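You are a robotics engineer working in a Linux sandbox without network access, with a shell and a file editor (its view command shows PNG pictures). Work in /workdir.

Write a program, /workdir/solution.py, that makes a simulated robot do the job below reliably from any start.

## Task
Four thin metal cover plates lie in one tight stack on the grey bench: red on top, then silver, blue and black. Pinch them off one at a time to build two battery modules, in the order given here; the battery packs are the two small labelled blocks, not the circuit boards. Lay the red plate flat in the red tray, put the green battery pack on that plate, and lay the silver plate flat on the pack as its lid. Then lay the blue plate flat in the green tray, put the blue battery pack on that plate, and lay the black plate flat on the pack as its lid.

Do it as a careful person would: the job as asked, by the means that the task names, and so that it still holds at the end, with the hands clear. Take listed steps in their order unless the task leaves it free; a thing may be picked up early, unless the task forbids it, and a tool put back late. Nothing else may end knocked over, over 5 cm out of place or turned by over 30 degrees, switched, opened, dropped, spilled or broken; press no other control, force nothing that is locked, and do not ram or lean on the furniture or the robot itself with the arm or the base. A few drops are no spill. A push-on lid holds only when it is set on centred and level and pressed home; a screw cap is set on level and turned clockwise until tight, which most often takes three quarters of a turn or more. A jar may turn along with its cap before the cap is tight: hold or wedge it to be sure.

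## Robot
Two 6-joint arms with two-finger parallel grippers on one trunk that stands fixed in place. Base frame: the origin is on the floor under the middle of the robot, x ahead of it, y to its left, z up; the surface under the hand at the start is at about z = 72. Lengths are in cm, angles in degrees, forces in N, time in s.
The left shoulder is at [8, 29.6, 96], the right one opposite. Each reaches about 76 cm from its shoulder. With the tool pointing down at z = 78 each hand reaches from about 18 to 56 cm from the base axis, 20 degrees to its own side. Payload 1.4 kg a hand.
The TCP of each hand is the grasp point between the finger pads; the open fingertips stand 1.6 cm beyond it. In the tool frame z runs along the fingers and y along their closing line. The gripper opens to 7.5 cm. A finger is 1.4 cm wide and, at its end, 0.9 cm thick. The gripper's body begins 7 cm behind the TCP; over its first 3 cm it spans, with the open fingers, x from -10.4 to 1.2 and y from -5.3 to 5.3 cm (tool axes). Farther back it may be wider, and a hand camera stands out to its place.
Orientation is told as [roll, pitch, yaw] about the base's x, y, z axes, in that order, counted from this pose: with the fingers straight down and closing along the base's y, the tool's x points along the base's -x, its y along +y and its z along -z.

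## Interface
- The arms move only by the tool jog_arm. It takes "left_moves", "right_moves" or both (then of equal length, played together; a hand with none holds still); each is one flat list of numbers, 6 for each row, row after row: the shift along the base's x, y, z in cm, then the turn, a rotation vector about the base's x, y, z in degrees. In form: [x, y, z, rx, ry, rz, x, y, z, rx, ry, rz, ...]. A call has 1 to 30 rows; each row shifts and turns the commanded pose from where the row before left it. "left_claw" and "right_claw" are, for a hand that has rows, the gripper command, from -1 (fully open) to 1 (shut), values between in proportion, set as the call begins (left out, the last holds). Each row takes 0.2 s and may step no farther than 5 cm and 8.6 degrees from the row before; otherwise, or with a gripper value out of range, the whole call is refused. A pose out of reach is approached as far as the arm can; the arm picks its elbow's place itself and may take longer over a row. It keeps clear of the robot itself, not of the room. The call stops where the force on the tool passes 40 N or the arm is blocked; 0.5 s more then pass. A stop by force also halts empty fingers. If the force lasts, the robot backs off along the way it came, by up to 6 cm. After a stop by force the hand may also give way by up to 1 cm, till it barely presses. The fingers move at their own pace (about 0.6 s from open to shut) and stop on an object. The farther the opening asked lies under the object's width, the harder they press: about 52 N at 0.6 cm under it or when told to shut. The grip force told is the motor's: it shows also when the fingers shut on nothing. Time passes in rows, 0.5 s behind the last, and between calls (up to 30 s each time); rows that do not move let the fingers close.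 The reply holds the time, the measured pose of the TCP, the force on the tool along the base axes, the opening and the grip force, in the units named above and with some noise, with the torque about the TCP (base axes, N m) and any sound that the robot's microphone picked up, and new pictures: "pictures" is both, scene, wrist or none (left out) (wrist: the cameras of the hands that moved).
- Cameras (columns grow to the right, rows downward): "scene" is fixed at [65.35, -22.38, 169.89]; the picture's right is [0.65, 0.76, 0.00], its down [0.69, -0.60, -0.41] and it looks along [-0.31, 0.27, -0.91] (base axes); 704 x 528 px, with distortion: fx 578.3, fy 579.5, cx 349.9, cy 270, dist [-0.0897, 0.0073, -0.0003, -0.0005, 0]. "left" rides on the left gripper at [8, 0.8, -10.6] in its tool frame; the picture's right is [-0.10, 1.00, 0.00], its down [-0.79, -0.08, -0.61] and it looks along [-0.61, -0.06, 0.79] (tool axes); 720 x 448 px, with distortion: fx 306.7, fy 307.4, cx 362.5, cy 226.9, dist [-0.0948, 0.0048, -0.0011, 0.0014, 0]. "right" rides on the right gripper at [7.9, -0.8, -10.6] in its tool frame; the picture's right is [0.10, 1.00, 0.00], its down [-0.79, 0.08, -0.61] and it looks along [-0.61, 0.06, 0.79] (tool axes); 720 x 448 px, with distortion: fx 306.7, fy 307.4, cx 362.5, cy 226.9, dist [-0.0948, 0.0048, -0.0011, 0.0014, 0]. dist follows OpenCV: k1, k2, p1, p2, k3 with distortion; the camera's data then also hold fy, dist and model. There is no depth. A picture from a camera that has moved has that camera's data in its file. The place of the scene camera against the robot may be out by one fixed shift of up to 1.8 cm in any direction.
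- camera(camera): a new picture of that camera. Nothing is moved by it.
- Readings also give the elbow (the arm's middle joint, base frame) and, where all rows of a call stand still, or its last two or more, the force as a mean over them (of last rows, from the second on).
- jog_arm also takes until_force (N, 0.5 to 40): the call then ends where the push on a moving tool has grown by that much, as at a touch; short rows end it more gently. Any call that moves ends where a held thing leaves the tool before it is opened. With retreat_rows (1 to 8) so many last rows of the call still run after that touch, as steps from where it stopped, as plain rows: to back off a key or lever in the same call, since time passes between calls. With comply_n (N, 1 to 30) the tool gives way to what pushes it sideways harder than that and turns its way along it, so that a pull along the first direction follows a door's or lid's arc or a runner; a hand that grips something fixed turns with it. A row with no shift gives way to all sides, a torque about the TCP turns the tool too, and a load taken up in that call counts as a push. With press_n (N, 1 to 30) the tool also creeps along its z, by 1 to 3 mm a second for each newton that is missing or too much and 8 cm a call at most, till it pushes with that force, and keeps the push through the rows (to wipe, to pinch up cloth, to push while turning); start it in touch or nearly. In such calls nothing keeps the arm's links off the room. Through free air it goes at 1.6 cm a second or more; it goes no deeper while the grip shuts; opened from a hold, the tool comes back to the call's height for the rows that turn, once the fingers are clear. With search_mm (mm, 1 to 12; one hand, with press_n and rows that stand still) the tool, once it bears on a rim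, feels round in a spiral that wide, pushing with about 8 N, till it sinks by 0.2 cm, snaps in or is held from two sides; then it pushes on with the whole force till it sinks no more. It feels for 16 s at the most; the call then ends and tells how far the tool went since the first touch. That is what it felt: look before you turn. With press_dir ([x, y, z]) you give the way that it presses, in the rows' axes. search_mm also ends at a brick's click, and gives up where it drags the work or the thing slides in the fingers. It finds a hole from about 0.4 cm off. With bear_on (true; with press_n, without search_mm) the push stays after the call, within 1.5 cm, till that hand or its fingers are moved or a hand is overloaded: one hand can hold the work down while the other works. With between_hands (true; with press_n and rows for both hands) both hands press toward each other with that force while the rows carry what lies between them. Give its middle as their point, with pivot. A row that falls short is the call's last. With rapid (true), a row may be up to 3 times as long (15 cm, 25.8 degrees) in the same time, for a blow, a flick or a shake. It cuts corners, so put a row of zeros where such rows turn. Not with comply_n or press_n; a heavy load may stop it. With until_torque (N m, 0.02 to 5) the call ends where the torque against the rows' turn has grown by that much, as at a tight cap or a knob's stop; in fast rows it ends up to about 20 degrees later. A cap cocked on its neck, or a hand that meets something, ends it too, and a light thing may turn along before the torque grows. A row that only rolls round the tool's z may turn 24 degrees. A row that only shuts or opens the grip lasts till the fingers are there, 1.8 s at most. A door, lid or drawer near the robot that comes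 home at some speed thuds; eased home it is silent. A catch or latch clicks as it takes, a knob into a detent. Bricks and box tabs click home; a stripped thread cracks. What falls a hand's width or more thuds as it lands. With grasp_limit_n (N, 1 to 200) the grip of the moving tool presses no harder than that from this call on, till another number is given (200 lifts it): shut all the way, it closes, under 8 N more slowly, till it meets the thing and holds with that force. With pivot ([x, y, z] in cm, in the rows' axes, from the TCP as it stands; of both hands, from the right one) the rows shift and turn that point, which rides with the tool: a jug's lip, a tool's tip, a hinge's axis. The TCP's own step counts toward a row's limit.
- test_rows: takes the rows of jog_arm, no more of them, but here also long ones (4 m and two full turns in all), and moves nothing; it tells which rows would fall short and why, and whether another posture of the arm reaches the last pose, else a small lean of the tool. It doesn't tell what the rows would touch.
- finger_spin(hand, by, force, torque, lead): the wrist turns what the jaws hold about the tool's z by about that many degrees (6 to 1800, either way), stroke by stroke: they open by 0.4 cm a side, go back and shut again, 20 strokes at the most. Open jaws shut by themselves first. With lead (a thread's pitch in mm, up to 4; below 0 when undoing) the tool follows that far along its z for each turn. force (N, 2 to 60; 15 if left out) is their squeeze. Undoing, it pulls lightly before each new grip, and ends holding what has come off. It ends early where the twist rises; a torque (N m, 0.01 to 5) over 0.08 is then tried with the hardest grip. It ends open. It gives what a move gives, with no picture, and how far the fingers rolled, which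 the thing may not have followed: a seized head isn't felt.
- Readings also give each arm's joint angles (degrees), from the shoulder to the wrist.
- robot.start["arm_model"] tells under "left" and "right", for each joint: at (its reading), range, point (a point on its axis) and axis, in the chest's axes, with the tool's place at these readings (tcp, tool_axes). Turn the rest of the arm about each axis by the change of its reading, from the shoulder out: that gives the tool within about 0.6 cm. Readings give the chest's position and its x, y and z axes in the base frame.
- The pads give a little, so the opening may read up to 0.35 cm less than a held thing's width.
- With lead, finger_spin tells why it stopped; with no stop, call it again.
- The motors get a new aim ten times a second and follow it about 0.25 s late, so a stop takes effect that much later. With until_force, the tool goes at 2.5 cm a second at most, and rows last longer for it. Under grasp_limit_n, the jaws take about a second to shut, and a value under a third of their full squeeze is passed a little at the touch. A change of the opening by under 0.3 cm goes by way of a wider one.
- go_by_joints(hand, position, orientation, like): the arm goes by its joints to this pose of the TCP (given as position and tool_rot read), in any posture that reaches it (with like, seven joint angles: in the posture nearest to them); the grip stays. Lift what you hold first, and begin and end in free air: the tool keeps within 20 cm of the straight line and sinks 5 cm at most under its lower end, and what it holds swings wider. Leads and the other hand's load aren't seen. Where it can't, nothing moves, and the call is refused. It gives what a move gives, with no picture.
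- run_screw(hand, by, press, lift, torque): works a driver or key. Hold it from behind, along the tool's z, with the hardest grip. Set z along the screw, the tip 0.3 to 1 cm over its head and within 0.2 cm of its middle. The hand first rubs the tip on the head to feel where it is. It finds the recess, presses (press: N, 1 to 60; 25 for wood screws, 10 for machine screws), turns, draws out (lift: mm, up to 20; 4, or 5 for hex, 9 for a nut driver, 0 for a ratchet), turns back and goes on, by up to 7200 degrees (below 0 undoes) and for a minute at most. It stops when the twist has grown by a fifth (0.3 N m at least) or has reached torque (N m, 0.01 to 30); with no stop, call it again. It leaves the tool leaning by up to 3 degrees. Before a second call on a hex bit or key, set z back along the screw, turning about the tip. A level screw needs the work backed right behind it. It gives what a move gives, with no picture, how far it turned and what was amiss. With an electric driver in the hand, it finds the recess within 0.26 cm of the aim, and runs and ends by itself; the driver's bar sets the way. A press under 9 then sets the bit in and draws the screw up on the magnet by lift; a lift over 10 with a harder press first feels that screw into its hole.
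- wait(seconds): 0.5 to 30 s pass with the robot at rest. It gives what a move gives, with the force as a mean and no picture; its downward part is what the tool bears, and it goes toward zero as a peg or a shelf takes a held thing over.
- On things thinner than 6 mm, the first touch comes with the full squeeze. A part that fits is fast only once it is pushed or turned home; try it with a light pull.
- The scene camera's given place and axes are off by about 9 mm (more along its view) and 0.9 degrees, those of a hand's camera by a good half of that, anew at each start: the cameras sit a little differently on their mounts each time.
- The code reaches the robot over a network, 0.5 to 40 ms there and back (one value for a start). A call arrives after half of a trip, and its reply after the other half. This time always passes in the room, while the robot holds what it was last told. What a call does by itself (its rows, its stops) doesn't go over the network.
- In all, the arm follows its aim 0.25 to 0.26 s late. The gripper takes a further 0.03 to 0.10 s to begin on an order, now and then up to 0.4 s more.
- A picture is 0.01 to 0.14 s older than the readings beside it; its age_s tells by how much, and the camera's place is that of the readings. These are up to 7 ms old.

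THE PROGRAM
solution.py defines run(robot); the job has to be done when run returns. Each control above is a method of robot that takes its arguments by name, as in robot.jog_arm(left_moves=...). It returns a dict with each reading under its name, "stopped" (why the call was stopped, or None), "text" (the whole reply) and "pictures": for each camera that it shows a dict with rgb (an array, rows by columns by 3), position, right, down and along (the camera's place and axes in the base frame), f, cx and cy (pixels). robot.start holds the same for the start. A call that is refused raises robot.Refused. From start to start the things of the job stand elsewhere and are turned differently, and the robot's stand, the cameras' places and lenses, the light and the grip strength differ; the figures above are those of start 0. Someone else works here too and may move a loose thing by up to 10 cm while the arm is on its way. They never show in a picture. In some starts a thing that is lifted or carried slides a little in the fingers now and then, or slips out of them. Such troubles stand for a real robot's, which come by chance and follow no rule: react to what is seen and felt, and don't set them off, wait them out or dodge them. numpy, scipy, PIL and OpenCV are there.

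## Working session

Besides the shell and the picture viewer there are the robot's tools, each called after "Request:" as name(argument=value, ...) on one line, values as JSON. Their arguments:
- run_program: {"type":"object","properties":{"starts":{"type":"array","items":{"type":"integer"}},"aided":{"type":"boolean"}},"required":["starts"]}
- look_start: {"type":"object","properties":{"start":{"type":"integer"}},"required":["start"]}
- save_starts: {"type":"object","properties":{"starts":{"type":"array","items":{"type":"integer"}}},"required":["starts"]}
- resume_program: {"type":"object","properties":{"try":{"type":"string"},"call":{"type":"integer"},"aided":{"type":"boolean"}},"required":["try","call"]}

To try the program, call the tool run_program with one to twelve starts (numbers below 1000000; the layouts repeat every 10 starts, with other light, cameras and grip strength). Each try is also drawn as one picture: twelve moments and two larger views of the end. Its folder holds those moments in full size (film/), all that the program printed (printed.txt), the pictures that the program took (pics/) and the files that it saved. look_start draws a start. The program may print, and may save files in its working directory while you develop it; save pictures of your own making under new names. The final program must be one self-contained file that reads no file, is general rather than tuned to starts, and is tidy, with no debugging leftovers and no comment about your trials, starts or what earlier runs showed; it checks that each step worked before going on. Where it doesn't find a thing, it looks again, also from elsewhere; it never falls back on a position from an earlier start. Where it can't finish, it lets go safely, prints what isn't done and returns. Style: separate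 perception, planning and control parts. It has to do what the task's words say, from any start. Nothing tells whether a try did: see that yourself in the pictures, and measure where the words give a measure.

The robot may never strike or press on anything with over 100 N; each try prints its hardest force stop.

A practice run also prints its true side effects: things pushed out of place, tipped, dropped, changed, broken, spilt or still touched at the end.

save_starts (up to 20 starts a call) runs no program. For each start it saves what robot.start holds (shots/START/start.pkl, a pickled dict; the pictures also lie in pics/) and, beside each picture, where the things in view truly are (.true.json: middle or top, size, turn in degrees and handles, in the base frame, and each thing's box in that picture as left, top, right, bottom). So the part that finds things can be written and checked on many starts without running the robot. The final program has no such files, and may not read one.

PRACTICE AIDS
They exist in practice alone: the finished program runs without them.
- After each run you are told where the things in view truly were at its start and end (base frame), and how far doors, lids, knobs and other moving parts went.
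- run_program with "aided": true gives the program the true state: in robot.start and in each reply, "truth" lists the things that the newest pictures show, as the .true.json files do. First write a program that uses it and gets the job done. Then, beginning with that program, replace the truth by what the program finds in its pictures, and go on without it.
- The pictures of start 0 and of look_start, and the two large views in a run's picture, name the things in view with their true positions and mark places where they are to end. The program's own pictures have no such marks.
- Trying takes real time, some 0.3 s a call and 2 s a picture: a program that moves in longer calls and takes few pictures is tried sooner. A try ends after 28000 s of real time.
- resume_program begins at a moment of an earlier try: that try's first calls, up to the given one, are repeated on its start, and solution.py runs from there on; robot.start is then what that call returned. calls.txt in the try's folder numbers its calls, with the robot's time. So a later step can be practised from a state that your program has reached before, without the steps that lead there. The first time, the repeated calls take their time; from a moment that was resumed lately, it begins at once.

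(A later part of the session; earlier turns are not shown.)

```bash
cd /workdir; ls -la . src dev; wc -l src/*; cat src/00_head.py src/10_geometry.py src/20_views.py
```

```text
.:
total 88
drwxr-xr-x  9 agent agent  4096 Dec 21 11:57 .
drwxr-xr-x 22 root  root   4096 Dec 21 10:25 ..
drwxr-xr-x  2 agent agent  4096 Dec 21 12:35 __pycache__
drwxr-xr-x  2 agent agent  4096 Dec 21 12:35 dev
drwxr-xr-x  2 agent agent  4096 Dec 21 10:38 pics
drwxr-xr-x 29 agent agent  4096 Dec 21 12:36 runs
drwxr-xr-x 22 agent agent  4096 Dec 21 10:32 shots
-rw-r--r--  1 agent agent 49566 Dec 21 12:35 solution.py
drwxr-xr-x  2 agent agent  4096 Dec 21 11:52 src
drwxr-xr-x  3 agent agent  4096 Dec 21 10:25 start0

dev:
total 8100
drwxr-xr-x 2 agent agent    4096 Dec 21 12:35 .
drwxr-xr-x 9 agent agent    4096 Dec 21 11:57 ..
-rw-r--r-- 1 agent agent 7910908 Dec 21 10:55 D.pkl
-rw-r--r-- 1 agent agent  232711 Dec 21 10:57 E.pkl
-rw-r--r-- 1 agent agent    1143 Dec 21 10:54 a1.py
-rw-r--r-- 1 agent agent    2679 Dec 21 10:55 a2.py
-rw-r--r-- 1 agent agent    1651 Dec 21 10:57 a3.py
-rw-r--r-- 1 agent agent    2061 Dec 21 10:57 a4.py
-rw-r--r-- 1 agent agent    1061 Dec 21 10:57 a5.py
-rw-r--r-- 1 agent agent     819 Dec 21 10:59 a6.py
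-rw-r--r-- 1 agent agent    1051 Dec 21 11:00 a7.py
-rw-r--r-- 1 agent agent     426 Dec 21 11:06 b1.py
-rw-r--r-- 1 agent agent     909 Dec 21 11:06 b2.py
-rw-r--r-- 1 agent agent    1305 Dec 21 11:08 b3.py
-rw-r--r-- 1 agent agent    1927 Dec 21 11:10 b4.py
-rw-r--r-- 1 agent agent    2726 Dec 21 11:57 base.py
-rw-r--r-- 1 agent agent     763 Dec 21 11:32 c1.py
-rw-r--r-- 1 agent agent    1420 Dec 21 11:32 c2.py
-rw-r--r-- 1 agent agent     690 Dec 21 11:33 c3.py
-rw-r--r-- 1 agent agent     463 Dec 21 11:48 c4.py
-rw-r--r-- 1 agent agent     535 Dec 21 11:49 c5.py
-rw-r--r-- 1 agent agent    1016 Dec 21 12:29 d1.py
-rw-r--r-- 1 agent agent     982 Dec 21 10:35 e1.py
-rw-r--r-- 1 agent agent    1066 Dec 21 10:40 e2.py
-rw-r--r-- 1 agent agent    1564 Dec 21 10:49 e3.py
-rw-r--r-- 1 agent agent    6905 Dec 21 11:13 e4.py
-rw-r--r-- 1 agent agent    1170 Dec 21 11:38 e5.py
-rw-r--r-- 1 agent agent     861 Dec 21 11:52 e6.py
-rw-r--r-- 1 agent agent    2432 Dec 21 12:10 e7.py
-rw-r--r-- 1 agent agent    2664 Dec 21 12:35 e8.py
-rw-r--r-- 1 agent agent    1273 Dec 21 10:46 kin.py
-rw-r--r-- 1 agent agent    1716 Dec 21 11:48 load.py
-rw-r--r-- 1 agent agent    1303 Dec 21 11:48 rec.py
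-rw-r--r-- 1 agent agent    3395 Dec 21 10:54 sil.py
-rw-r--r-- 1 agent agent    4450 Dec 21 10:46 vis.py
-rw-r--r-- 1 agent agent    2849 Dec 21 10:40 xlib.py

src:
total 80
drwxr-xr-x 2 agent agent  4096 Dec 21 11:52 .
drwxr-xr-x 9 agent agent  4096 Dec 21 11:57 ..
-rw-r--r-- 1 agent agent   852 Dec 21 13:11 00_head.py
-rw-r--r-- 1 agent agent  6713 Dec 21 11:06 10_geometry.py
-rw-r--r-- 1 agent agent  4679 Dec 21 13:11 20_views.py
-rw-r--r-- 1 agent agent 11677 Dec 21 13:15 30_outlines.py
-rw-r--r-- 1 agent agent  7039 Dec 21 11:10 40_calibration.py
-rw-r--r-- 1 agent agent 11977 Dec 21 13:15 50_world.py
-rw-r--r-- 1 agent agent  8291 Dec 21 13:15 60_planning.py
-rw-r--r-- 1 agent agent  6809 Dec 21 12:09 70_control.py
   25 src/00_head.py
  166 src/10_geometry.py
  103 src/20_views.py
  230 src/30_outlines.py
  160 src/40_calibration.py
  229 src/50_world.py
  148 src/60_planning.py
  139 src/70_control.py
 1200 total
"""Builds two battery modules from a tight stack of four thin cover plates.

Perception fits the outlines of the known things to the pictures and, from the same fits,
calibrates the soft arms and the cameras. Planning chooses grips, places and routes that the arms
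reach. Control moves an arm against its joint friction. The job does each step, looks whether it
worked, and redoes what did not. Lengths are in cm, angles in degrees, forces in N.
"""

from copy import copy
from dataclasses import dataclass
from itertools import product

import cv2
import numpy as np
from scipy.linalg import block_diag
from scipy.spatial.transform import Rotation

SIDES = ("left", "right")
BENCH_Z = 72.0
BENCH_AREA = np.array([[20.0, 76.0], [-48.0, 52.0]])
CARRY_Z = BENCH_Z + 4.4
TIP_BEYOND_TCP = 1.6
FULL_OPENING = 7.5
TRAY_FLOOR = 0.4
TRAY_INSIDE = (18.8, 11.8)


# ---------------------------------------------------------------------------
# Geometry
# ---------------------------------------------------------------------------

def rotation(vector):
    """Matrix of a rotation vector in degrees."""
    return cv2.Rodrigues(np.radians(np.asarray(vector, float)))[0]


def rotation_vector(matrix):
    """Rotation vector, in degrees, of a matrix."""
    return Rotation.from_matrix(matrix).as_rotvec(degrees=True)


def attitude(yaw, lean=0.0, roll=0.0):
    """Axes turned by yaw, with the fingers leaning forward and the closing line rolled."""
    return rotation([0, 0, yaw]) @ rotation([0, -lean, 0]) @ rotation([roll, 0, 0])


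def wrapped(angle, period=360.0):
    return (angle + period / 2) % period - period / 2


def skew(v):
    return np.array([[0, -v[2], v[1]], [v[2], 0, -v[0]], [-v[1], v[0], 0]])


def nearest_rotation(matrix):
    left, _, right = np.linalg.svd(matrix)
    return left @ right


def twist_transfer(offset):
    """Maps a small twist (cm, degrees) at one point to the same motion at a point that far away."""
    matrix = np.eye(6)
    matrix[:3, 3:] = -np.radians(skew(offset))
    return matrix


def twist_axes(R):
    """Maps a twist given in the axes R to the axes that R is given in."""
    return np.kron(np.eye(2), R)


class Pose:
    """A rigid placement. Things have x along their length and z up; a hand has its origin between
    the fingertips, y along the closing line and z from the fingertips toward the wrist."""

    def __init__(self, p=(0.0, 0.0, 0.0), R=None):
        self.p = np.array(p, float)
        self.R = np.eye(3) if R is None else R

    @classmethod
    def level(cls, x, y, z, yaw):
        return cls([x, y, z], attitude(yaw))

    @classmethod
    def of_twist(cls, twist):
        return cls(twist[:3], rotation(twist[3:]))

    def __matmul__(self, other):
        if isinstance(other, Pose):
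            return Pose(self.p + self.R @ other.p, self.R @ other.R)
        return np.asarray(other, float) @ self.R.T + self.p

    @property
    def inverse(self):
        return Pose(-self.R.T @ self.p, self.R.T)

    @property
    def twist(self):
        return np.r_[self.p, rotation_vector(self.R)]

    @property
    def yaw(self):
        return np.degrees(np.arctan2(self.R[1, 0], self.R[0, 0]))

    @property
    def tilt(self):
        return np.degrees(np.arccos(np.clip(self.R[2, 2], -1, 1)))

    def shifted(self, shift):
        return Pose(self.p + shift, self.R)

    def raised(self, height):
        return self.shifted([0, 0, height])

    def turned(self, angle):
        """The same placement turned about its own z axis."""
        return Pose(self.p, self.R @ attitude(angle))

    def step_to(self, other):
        """Shift and turn, in the outer axes, that lead from this placement to the other."""
        return np.r_[other.p - self.p, rotation_vector(other.R @ self.R.T)]

    def distance(self, other):
        """Distance as seen from above."""
        return np.linalg.norm(self.p[:2] - other.p[:2])


class Chain:
    """The nominal kinematics of one arm: it swings, bends in three joints, rolls and spins."""

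    MOVING = [0, 1, 3, 4, 5, 6]
    SQUARE = np.array([0.0, 0.0, 90.0, 90.0, 90.0, 0.0])
    TOOL_IN_HAND = Pose([0, 0, TIP_BEYOND_TCP], np.diag([-1.0, 1.0, -1.0]))

    def __init__(self, start, side):
        model = start["arm_model"][side]
        chest = Pose(start["chest position"], nearest_rotation(np.transpose(start["chest axes"])))
        tool = chest @ Pose(model["tcp"], nearest_rotation(np.transpose(model["tool_axes"])))
        axes = np.array(model["axis"])[self.MOVING] @ chest.R.T
        self.side = side
        self.limits = np.array(model["range"])[self.MOVING]
        self.hand, self.axes, self.points = self.bend(
            tool @ self.TOOL_IN_HAND.inverse, axes / np.linalg.norm(axes, axis=1, keepdims=True),
            chest @ np.array(model["point"])[self.MOVING], self.SQUARE - np.array(model["at"])[self.MOVING])
        self.wrist = np.r_[self.points[5, :2], self.points[4, 2]]

    @staticmethod
    def bend(hand, axes, points, angles):
        """The hand, the joints' axes and points on them, after the joints have turned by these angles."""
        link, new_axes, new_points = Pose(), [], []
        for axis, point, angle in zip(axes, points, angles):
            new_axes.append(link.R @ axis)
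            new_points.append(link @ point)
            turn = rotation(axis * angle)
            link = link @ Pose(point - turn @ point, turn)
        return link @ hand, np.array(new_axes), np.array(new_points)

    def forward(self, joints):
        """The hand, and the twist that one degree of each joint gives it."""
        hand, axes, points = self.bend(self.hand, self.axes, self.points, joints - self.SQUARE)
        return hand, np.vstack([np.radians(np.cross(axes, hand.p - points)).T, axes.T])

    def inverse(self, hand):
        """The joint angles, elbow up, that put the hand there; None if the arm is too short."""
        wrist = hand @ (self.hand.inverse @ self.wrist) - self.points[0]
        swing = np.degrees(np.arctan2(wrist[1], wrist[0]))
        pitch, roll, spin = Rotation.from_matrix(attitude(-swing) @ hand.R).as_euler("YXZ", degrees=True)
        links = np.diff(np.vstack([self.points[:4], self.wrist]), axis=0)
        mount, upper, fore, last = links[:, 0] + 1j * links[:, 2]
        goal = np.hypot(*wrist[:2]) + 1j * wrist[2] - mount - last * np.exp(-1j * np.radians(pitch))
        cosine = (abs(goal) ** 2 - abs(upper) ** 2 - abs(fore) ** 2) / (2 * abs(upper * fore))
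        if abs(cosine) > 1:
            return None
        elbow = np.angle(fore / upper) + np.arccos(cosine)
        shoulder, elbow = np.degrees([np.angle((upper + fore * np.exp(-1j * elbow)) / goal), elbow])
        angles = np.array([swing, shoulder, elbow, pitch - shoulder - elbow, roll, spin])
        return self.SQUARE + angles * np.sign(self.axes.sum(1))

    def read_hand(self, reading):
        roll, pitch, yaw = reading[self.side + "_tool_rot"]
        R = attitude(yaw, -pitch, roll)
        return Pose(reading[self.side + "_position"] - TIP_BEYOND_TCP * R[:, 2], R)

    def read_joints(self, reading):
        """The joint angles, sharpened by the finer reading of the tool's position."""
        joints = np.array(reading[self.side + "_joint angles"])[self.MOVING]
        hand, jacobian = self.forward(joints)
        weight = np.array([6.0, 6.0, 6.0, 1.0, 1.0, 1.0])
        system = np.vstack([jacobian * weight[:, None], np.eye(6)])
        error = np.r_[hand.step_to(self.read_hand(reading)) * weight, np.zeros(6)]
        return joints + np.linalg.lstsq(system, error, rcond=None)[0]


# ---------------------------------------------------------------------------
# Perception: pictures
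# ---------------------------------------------------------------------------

LEAST_CHROMA = {"red": 0.3, "green": 0.15, "blue": 0.24}
GREYS = {"silver": (0.25, 9.0), "black": (-1.0, 0.62)}


class View:
    """One picture with its lens, and the calibration's best guess of where it was taken from."""

    def __init__(self, camera, picture, joints=None):
        self.camera, self.joints = camera, joints
        self.focal = np.array([picture["f"], picture.get("fy", picture["f"])])
        self.centre = np.array([picture["cx"], picture["cy"]])
        self.distortion = np.array(picture.get("dist", np.zeros(5)), float)
        self.pose = reported_pose(picture)
        self.doubt = np.zeros((6, 6))
        self.image = white_balanced(picture["rgb"])
        self.hidden = np.zeros(self.image.shape[:2], np.uint8)

    def pixels(self, local):
        """Pixels of points given in the camera's axes; far outside the picture where not in view."""
        depth = np.maximum(local[..., 2], 1e-3)
        x, y = local[..., 0] / depth, local[..., 1] / depth
        r2 = x * x + y * y
        k1, k2, p1, p2, k3 = self.distortion
        radial = 1 + r2 * (k1 + r2 * (k2 + r2 * k3))
        bent = np.stack([x * radial + 2 * p1 * x * y + p2 * (r2 + 2 * x * x),
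                         y * radial + 2 * p2 * x * y + p1 * (r2 + 2 * y * y)], -1)
        return np.where((r2 < 3.5)[..., None], bent * self.focal + self.centre, -1e4)

    def project(self, points):
        return self.pixels(self.pose.inverse @ points)

    def doubt_at(self, pose):
        """Covariance, in its own axes, that the camera's uncertainty lends to a thing's pose."""
        transfer = twist_axes(pose.R.T) @ twist_transfer(pose.p - self.pose.p)
        return transfer @ self.doubt @ transfer.T

    def behind(self, solids, margin):
        """A copy of the view that these convex solids, widened by a margin in pixels, block."""
        view = copy(self)
        view.hidden = self.hidden.copy()
        for corners in solids:
            local = self.pose.inverse @ corners
            if local[:, 2].max() > 0:
                local[:, 2] = np.maximum(local[:, 2], 0.56 * np.linalg.norm(local[:, :2], axis=1) + 1e-3)
                hull = cv2.convexHull(np.round(self.pixels(local)).astype(np.int32))
                cv2.fillConvexPoly(view.hidden, hull, 1)
                cv2.polylines(view.hidden, [hull], True, 1, 2 * int(margin) + 1)
        return view

    def colours(self, pixels):
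        """Colours at a grid of pixels; not a number outside the picture and where it is blocked."""
        where = pixels.astype(np.float32)
        colours = cv2.remap(self.image, where, None, cv2.INTER_LINEAR, borderValue=(np.nan,) * 3)
        colours[cv2.remap(self.hidden, where, None, cv2.INTER_NEAREST) > 0] = np.nan
        return colours


def reported_pose(picture):
    axes = np.transpose([picture["right"], picture["down"], picture["along"]])
    return Pose(picture["position"], nearest_rotation(axes))


def white_balanced(rgb):
    """The picture scaled so that the grey of the bench is (1, 1, 1)."""
    image = rgb.astype(np.float32)
    colours = image[::5, ::5].reshape(-1, 3)
    light = colours.mean(1)
    greys = colours[(np.ptp(colours, axis=1) < 0.25 * light) & (light > np.percentile(light, 60))]
    return image / np.median(greys if len(greys) else colours, axis=0).clip(1)


def chroma(colours, name):
    red, green, blue = np.moveaxis(colours, -1, 0)
    if name == "red":
        return red - np.maximum(green, blue)
    if name == "green":
        return green - np.maximum(np.maximum(red, 2.5 * red - 1.5 * blue), 1.4 * blue - 0.4 * green)
    return blue - np.maximum(red, 2 * green - blue)


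def purity(colours, name):
    """Above 1 where the colours pass as the named one."""
    light = colours.mean(-1)
    if name in GREYS:
        darkest, lightest = GREYS[name]
        neutral = 2 - np.ptp(colours, axis=-1) / (0.25 * light + 0.05)
        return np.minimum(neutral, 1 + 5 * np.minimum(light - darkest, lightest - light))
    return chroma(colours, name) / (LEAST_CHROMA[name] * (light + 0.06))


def hand_solids(opening):
    """Corners, in the hand's axes, of the two fingers and the gripper's body."""
    finger = np.array([[-0.4, 0, 0], [0.25, 0, 0], [-0.4, 0.3, 0], [0.8, 0, 1.6], [-0.5, 0.7, 2.4],
                       [2.6, 0, 8.0], [-1.3, 0, 7.0], [-1.3, 2.0, 6.4], [-0.6, 2.0, 8.6]])
    finger[:, 1] += opening / 2
    body = np.array(list(product((-0.6, 4.0), (-4.0, 4.0), (7.9, 11.0))))
    return [finger, finger * [1, -1, 1], body]
```

```bash
cd /workdir; cat src/30_outlines.py src/40_calibration.py
```

```text
# ---------------------------------------------------------------------------
# Perception: finding a thing in a picture and fitting its outline
# ---------------------------------------------------------------------------

def ring(length, width, radius, height, shift=0.0):
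    """Corners of a level rectangle with rounded corners."""
    angles = np.radians(np.linspace(0, 90, 4) + np.arange(0, 360, 90)[:, None])
    x = np.array([[1], [-1], [-1], [1]]) * (length / 2 - radius) + radius * np.cos(angles)
    y = np.array([[1], [1], [-1], [-1]]) * (width / 2 - radius) + radius * np.sin(angles)
    return np.c_[x.ravel() + shift, y.ravel(), np.full(x.size, height)]


class Profiles:
    """Colours along lines that cross an outline from within, in steps of half a pixel."""

    PADDING = 5

    def __init__(self, view, pixels, normals, reach):
        steps = np.arange(-2 * (reach + self.PADDING), 2 * (reach + self.PADDING) + 1) / 2
        self.colours = view.colours(pixels[:, None] + normals[:, None] * steps[:, None])
        self.offsets = self.at(steps[None], 0)[0]

    def at(self, values, shift):
        """For each place on the lines, the value that many pixels farther out."""
        first = int(2 * (self.PADDING + shift))
        return values[:, first:values.shape[1] - 4 * self.PADDING + first]

    def drop(self, values):
        return self.at(values, -1) - self.at(values, 1)


def colour_edge(profiles, colour):
    """Strength of the edge at which a colour ends, and where such an edge is plausible."""
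    values, pure = chroma(profiles.colours, colour), purity(profiles.colours, colour)
    plausible = (profiles.at(pure, -3) > 1) & (profiles.at(values, 3) < 0.35 * profiles.at(values, -3))
    return profiles.drop(values), plausible & (profiles.drop(values) > 0.025)


def label_edge(profiles, colour):
    """The same for the edge of a dark label on a coloured ground."""
    values, pure = chroma(profiles.colours, colour), purity(profiles.colours, colour)
    plausible = (profiles.at(pure, 2) > 1) & (profiles.at(values, -2) < 0.5 * profiles.at(values, 2))
    return -profiles.drop(values), plausible & (profiles.drop(values) < -0.02)


def face_edge(profiles, colour):
    """The same for the first sharp change, of whatever colour, at which a plate's smooth face ends."""
    colours = cv2.blur(profiles.colours, (1, 3))
    change = np.linalg.norm(np.roll(colours, -2, 1) - np.roll(colours, 2, 1), axis=2)
    step, roughness = profiles.at(change, 0), np.maximum(profiles.at(change, -3), profiles.at(change, -4))
    plausible = (profiles.at(purity(colours, colour), -3) > 1) & (step > 2 * roughness + 0.04)
    return step, plausible & (step >= profiles.at(change, -0.5)) & (step >= profiles.at(change, 0.5))


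@dataclass(frozen=True, eq=False)
class Shape:
    """A kind of thing: its size, the convex contours that show, and the turns that change its look."""

    size: tuple
    contours: tuple
    turns: tuple = (0,)

    @property
    def body(self):
        length, width, height = self.size
        return np.vstack([ring(length, width, 0.05, 0.0), ring(length, width, 0.05, height)])

    def footprint(self, margin=0.0, spacing=0.3):
        """A grid of points on the underside."""
        xs, ys = (np.linspace(-extent / 2 - margin, extent / 2 + margin, int(extent / spacing) + 2)
                  for extent in self.size[:2])
        return np.array(list(product(xs, ys, [0.0])))


TRAY = Shape((20.0, 13.0, 2.5),
             ((np.vstack([ring(19.67, 12.67, 0.9, 0.0), ring(20.0, 13.0, 1.0, 2.2)]), colour_edge),))
PACK = Shape((7.0, 3.8, 2.2),
             ((np.vstack([ring(6.9, 3.7, 0.3, 0.65), ring(6.9, 3.7, 0.3, 2.05)]), colour_edge),
              (ring(4.35, 2.8, 0.02, 2.2, shift=0.6), label_edge)), turns=(0, 180))
PLATE = Shape((8.0, 5.0, 0.2), ((ring(7.7, 4.75, 0.05, 0.2), face_edge),))


def outline(view, pose, corners, spacing=3.0):
    """Evenly spaced points on the outline of a convex solid: in its own axes, as pixels, and normals."""
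    local = view.pose.inverse @ pose @ corners
    if local[:, 2].min() < 1:
        return np.zeros((0, 3)), np.zeros((0, 2)), np.zeros((0, 2))
    flat = local[:, :2] / local[:, 2:]
    first = cv2.convexHull(flat.astype(np.float32), returnPoints=False)[:, 0]
    last = np.roll(first, -1)
    ends = np.r_[0, np.cumsum(np.linalg.norm(flat[first] - flat[last], axis=1))]
    count = int(np.clip(ends[-1] * view.focal[0] / spacing, 40, 200))
    along = np.interp((np.arange(count) + 0.5) / count * ends[-1], ends, np.arange(len(ends)))
    first, last, share = first[along.astype(int)], last[along.astype(int)], along % 1
    share = share * local[first, 2] / (share * local[first, 2] + (1 - share) * local[last, 2])
    runs = corners[last] - corners[first]
    points = corners[first] + share[:, None] * runs
    pixels = view.project(pose @ points)
    tangents = view.project(pose @ (points + 1e-3 * runs)) - pixels
    tangents /= np.linalg.norm(tangents, axis=1, keepdims=True) + 1e-12
    return points, pixels, np.c_[tangents[:, 1], -tangents[:, 0]]


def find_edges(view, pixels, normals, cue, colour, reach):
    """How far out along each normal the edge lies (not a number if nowhere), and which are in view."""
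    profiles = Profiles(view, pixels, normals, reach)
    strength, plausible = cue(profiles, colour)
    score = np.where(plausible, np.sqrt(np.abs(strength)), 0) * np.exp(-0.5 * (profiles.offsets / reach) ** 2)
    rows = np.arange(len(pixels))
    best = np.clip(np.nan_to_num(score).argmax(1), 1, len(profiles.offsets) - 2)
    before, peak, after = (strength[rows, best + step] for step in (-1, 0, 1))
    fraction = np.clip(0.5 * (after - before) / np.maximum(2 * peak - before - after, 1e-6), -1, 1)
    offsets = np.where(score[rows, best] > 0, profiles.offsets[best] + fraction / 2, np.nan)
    middle = profiles.colours.shape[1] // 2
    return offsets, np.isfinite(profiles.colours[:, middle - 6:middle + 7, 0]).all(1)


def share_in_view(view, shape, pose):
    """The share of a thing's outline that nothing would hide."""
    pixels = outline(view, pose, shape.contours[0][0])[1]
    return np.isfinite(view.colours(pixels[None])[0, :, 0]).mean() if len(pixels) else 0.0


@dataclass
class Sighting:
    """A fitted outline. For a twist t of the pose, |matrix @ t - misfit| tells how ill it would fit."""

    pose: Pose
    in_camera: Pose
    matrix: np.ndarray
    misfit: np.ndarray
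    visible: float
    support: float
    surprise: float


def fit_outline(view, shape, colour, guess, covariance):
    """Moves a guessed pose, as far as its covariance allows, until the contours lie on the edges."""
    prior = np.linalg.inv(covariance)
    twist, ceiling = np.zeros(6), 45
    for _ in range(8):
        pose = guess @ Pose.of_twist(twist)
        slopes, offsets, visible = [], [], []
        for corners, cue in shape.contours:
            points, pixels, normals = outline(view, pose, corners)
            if not len(points):
                return None
            moved = [view.project(pose @ Pose.of_twist(step) @ points) for step in 0.01 * np.eye(6)]
            slopes.append(np.einsum("knc,nc->nk", (moved - pixels) / 0.01, normals))
            spread = np.sqrt(np.median(np.einsum("nk,kl,nl->n", slopes[-1], covariance, slopes[-1])))
            reach = int(np.clip(2 * spread, 3, ceiling))
            found, seen = find_edges(view, pixels, normals, cue, colour, reach)
            offsets.append(found)
            visible.append(seen)
        slopes, offsets, visible = np.vstack(slopes), np.concatenate(offsets), np.concatenate(visible)
        found = np.isfinite(offsets)
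        if found.sum() < 12:
            return None
        slopes, offsets, step = slopes[found], offsets[found], np.zeros(6)
        scale = max(0.5, reach / 4)
        for _ in range(5):
            weights = 24 / len(found) / (scale ** 2 + (offsets - slopes @ step) ** 2)
            step = np.linalg.solve(slopes.T * weights @ slopes + prior,
                                   slopes.T * weights @ offsets - prior @ twist)
        twist += step
        ceiling = max(3, int(0.62 * reach))
    pose, misfit = guess @ Pose.of_twist(twist), offsets - slopes @ step
    blur_bias = np.r_[np.sqrt(weights), 1 / 0.4]
    system = np.vstack([np.c_[slopes, misfit] * np.sqrt(weights)[:, None], np.zeros(7)])
    reduced = np.linalg.qr(np.c_[blur_bias, system], mode="r")[1:7, 1:]
    support = np.count_nonzero((np.abs(misfit) < 1.3) & visible[found]) / max(visible.sum(), 1)
    return Sighting(pose, view.pose.inverse @ pose, reduced[:, :6], reduced[:, 6],
                    visible.mean(), support, twist @ prior @ twist)


def box(x, y, length, width):
    return (np.abs(x) < length / 2) & (np.abs(y) < width / 2)


def patterns(shape, x, y):
    """Weights, over a top view of the shape, for its colour, for edges along y, and for any edge."""
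    length, width, _ = shape.size
    inside = box(x, y, length - 0.5, width - 0.5)
    around = box(x, y, length + 2.4, width + 2.4) & ~box(x, y, length + 0.8, width + 0.8)
    parts = [[(0.6, inside), (-0.4, around)]]
    if shape is PACK:
        parts = [[(0.45, inside & ~box(x, y, 4.6, 3.0)), (-0.3, box(x, y, 3.4, 2.4)), (-0.25, around)]]
    if shape is PLATE:
        ends = box(np.abs(x) - length / 2 + 0.1, y, 0.5, width - 0.8)
        sides = box(x, np.abs(y) - width / 2 + 0.1, length - 0.8, 0.5)
        face = box(x, y, length - 1.6, width - 1.6)
        parts = [[(0.4, inside), (-0.1, around)], [(0.3, ends), (-0.3, sides)], [(-0.3, face)]]
    return [sum(weight * region / region.sum() for weight, region in part).astype(np.float32) for part in parts]


def edge_map(colours):
    """Sharp edges as complex numbers of a size up to 1, whose angle is twice that of the edge's normal."""
    smooth = cv2.GaussianBlur(colours, (3, 3), 0)
    gradients = cv2.Sobel(smooth, -1, 1, 0) + 1j * cv2.Sobel(smooth, -1, 0, 1)
    squares = np.nan_to_num((gradients ** 2).sum(2) / 64)
    squares = cv2.blur(squares.real, (5, 5)) + 1j * cv2.blur(squares.imag, (5, 5))
    return squares / (np.abs(squares) + 0.035 ** 2)


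def search(view, shape, colour, height, area, count):
    """Scores and poses at which a level thing at that height is likeliest to be, within an area."""
    cell = 0.5 if shape is TRAY else 0.24
    half = int((np.hypot(*shape.size[:2]) / 2 + 2) / cell)
    xs, ys = (np.arange(low - half * cell, high + half * cell, cell / 2) for low, high in area)
    grid = np.dstack([*np.meshgrid(xs, ys), np.full((len(ys), len(xs)), height + 0.8 * shape.size[2])])
    colours = view.colours(view.project(grid))
    match = np.nan_to_num(np.clip(2 * (purity(colours, colour) - 1), -1, 1))[::2, ::2]
    edges = edge_map(colours)[::2, ::2]
    u, v = np.meshgrid(*[np.arange(-half, half + 1) * cell] * 2)
    yaws, scores = np.arange(0, 180, 7.5), []
    for turn in np.exp(-1j * np.radians(yaws)):
        local = (u + 1j * v) * turn
        features = match, (edges * turn ** 2).real, np.abs(edges)
        scores.append(sum(cv2.filter2D(feature.astype(np.float32), -1, weights)
                          for feature, weights in zip(features, patterns(shape, local.real, local.imag))))
    scores, grid = np.array(scores)[:, half:-half, half:-half], grid[::2, ::2][half:-half, half:-half]
    found = []
    for _ in range(count):
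        yaw, row, column = best = np.unravel_index(scores.argmax(), scores.shape)
        if scores[best] > 0.25:
            found.append((scores[best], Pose.level(*grid[row, column, :2], height, yaws[yaw])))
        scores[:, np.linalg.norm(grid - grid[row, column], axis=2) < 0.5 * shape.size[1]] = 0
    return found


# ---------------------------------------------------------------------------
# Perception: calibrating the arms and cameras from the fitted outlines
# ---------------------------------------------------------------------------

class Unknowns:
    """A block of errors to be estimated, with the spread that they have beforehand."""

    def __init__(self, spread):
        self.spread = np.array(spread, float)
        self.errors = np.zeros(len(spread))
        self.index = None


class Landmark(Unknowns):
    """The pose of a thing for as long as it stays put."""

    def __init__(self, anchor, spread):
        super().__init__(spread)
        self.anchor = anchor

    @property
    def pose(self):
        return self.anchor @ Pose.of_twist(self.errors)


class SceneCameraModel(Unknowns):
    def __init__(self, picture):
        super().__init__([1.0, 1.0, 1.0, 0.8, 0.8, 0.8])
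        self.nominal = reported_pose(picture)

    def camera(self, _joints):
        """The camera's pose, and the twist that each error gives it."""
        return self.nominal @ Pose.of_twist(self.errors), twist_axes(self.nominal.R)


class ArmModel(Unknowns):
    """Where a hand and its camera truly are: the joints are offset and sag, the mounts are off."""

    JOINTS, STAND, MOUNT = slice(0, 9), slice(9, 15), slice(15, 21)

    def __init__(self, start, side):
        offsets, sag = [1.0, 1.5, 1.5, 4.0, 1.5, 3.0], [0.6, 0.6, 0.6]
        stand, mount = [2.0, 1.0, 1.0, 1.2, 1.2, 1.2], [0.3, 0.3, 0.3, 0.35, 0.35, 0.35]
        super().__init__(offsets + sag + stand + mount)
        self.chain = Chain(start, side)
        self.shoulder = Pose(self.chain.points[0])
        self.nominal_mount = self.chain.read_hand(start).inverse @ reported_pose(start["pictures"][side])

    @property
    def stand(self):
        return self.shoulder @ Pose.of_twist(self.errors[self.STAND]) @ self.shoulder.inverse

    @property
    def mount(self):
        return self.nominal_mount @ Pose.of_twist(self.errors[self.MOUNT])

    def deflection(self, joints):
        """Maps the joints' errors to the angles by which the joints stand off their readings."""
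        levers = self.chain.forward(joints)[1][2]
        return np.c_[np.eye(6), np.diag(levers)[:, 1:4]]

    def hand(self, joints):
        return self.stand @ self.chain.forward(joints + self.deflection(joints) @ self.errors[self.JOINTS])[0]

    def camera(self, joints):
        """The camera's pose, and the twist that each error gives it."""
        deflection, stand = self.deflection(joints), self.stand
        hand, jacobian = self.chain.forward(joints + deflection @ self.errors[self.JOINTS])
        hand = stand @ hand
        camera = hand @ self.mount
        by_joints = twist_transfer(camera.p - hand.p) @ twist_axes(stand.R) @ jacobian @ deflection
        return camera, np.c_[by_joints, twist_transfer(camera.p - self.shoulder.p), twist_axes(camera.R)]

    def joints_for(self, hand):
        """The joint readings at which the hand is truly there; None if the arm is too short."""
        angles = self.chain.inverse(self.stand.inverse @ hand)
        if angles is None:
            return None
        unsagged = angles - self.errors[:6]
        return angles - self.deflection(unsagged) @ self.errors[self.JOINTS]


@dataclass
class Observation:
    model: Unknowns
    joints: np.ndarray
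    landmark: Landmark
    in_camera: Pose
    matrix: np.ndarray
    misfit: np.ndarray


class Calibration:
    """A robust least-squares estimate of all camera, arm and landmark errors from all sightings."""

    PLAY = np.diag([0.06, 0.06, 0.06, 0.15, 0.15, 0.15]) ** 2

    def __init__(self, start):
        self.blocks, self.observations, self.covariance = [], [], np.zeros((0, 0))
        self.models = {side: self.include(ArmModel(start, side)) for side in SIDES}
        self.models["scene"] = self.include(SceneCameraModel(start["pictures"]["scene"]))

    def include(self, block):
        block.index = len(self.covariance) + np.arange(len(block.spread))
        self.blocks.append(block)
        self.covariance = block_diag(self.covariance, np.diag(block.spread ** 2))
        return block

    def place(self, view):
        """Gives a view the present estimate of its camera's pose."""
        model = self.models[view.camera]
        view.pose, jacobian = model.camera(view.joints)
        view.doubt = jacobian @ self.covariance[np.ix_(model.index, model.index)] @ jacobian.T + self.PLAY

    @staticmethod
    def leverage(camera, pose):
        """Maps a twist of the camera to the twist by which a thing seems to move."""
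        return -twist_axes(pose.R.T) @ twist_transfer(pose.p - camera.p)

    def linearise(self, model, joints, landmark):
        """The landmark's pose in the camera's axes, its change with the errors, and their indices."""
        camera, jacobian = model.camera(joints)
        pose = landmark.pose
        slopes = np.c_[self.leverage(camera, pose) @ jacobian, np.eye(6)]
        return camera.inverse @ pose, slopes, np.r_[model.index, landmark.index]

    def doubt(self, view, landmark):
        """Covariance of the pose in which the landmark should show in this view."""
        _, slopes, index = self.linearise(self.models[view.camera], view.joints, landmark)
        leverage = self.leverage(view.pose, landmark.pose)
        return slopes @ self.covariance[np.ix_(index, index)] @ slopes.T + leverage @ self.PLAY @ leverage.T

    def add(self, view, landmark, sighting):
        play = sighting.matrix @ self.leverage(view.pose, sighting.pose)
        whiten = np.linalg.inv(np.linalg.cholesky(np.eye(6) + play @ self.PLAY @ play.T))
        self.observations.append(Observation(self.models[view.camera], view.joints, landmark,
                                             sighting.in_camera, whiten @ sighting.matrix,
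                                             whiten @ sighting.misfit))
        self.improve(trusted=self.observations[-1])
        self.improve()
        self.place(view)

    def improve(self, trusted=None):
        """One Gauss-Newton step in which ill-fitting observations, but for a trusted one, count little."""
        prior = 1 / np.concatenate([block.spread for block in self.blocks]) ** 2
        information = np.diag(prior)
        gradient = prior * np.concatenate([block.errors for block in self.blocks])
        for seen in self.observations:
            in_camera, slopes, index = self.linearise(seen.model, seen.joints, seen.landmark)
            residual = seen.matrix @ (seen.in_camera.inverse @ in_camera).twist - seen.misfit
            slopes = seen.matrix @ slopes
            weight = 1 if seen is trusted else 1 / (1 + residual @ residual / 12)
            information[np.ix_(index, index)] += weight * slopes.T @ slopes
            gradient[index] += weight * slopes.T @ residual
        self.covariance = np.linalg.inv(information)
        step = self.covariance @ gradient
        for block in self.blocks:
            block.errors = block.errors - step[block.index]
```

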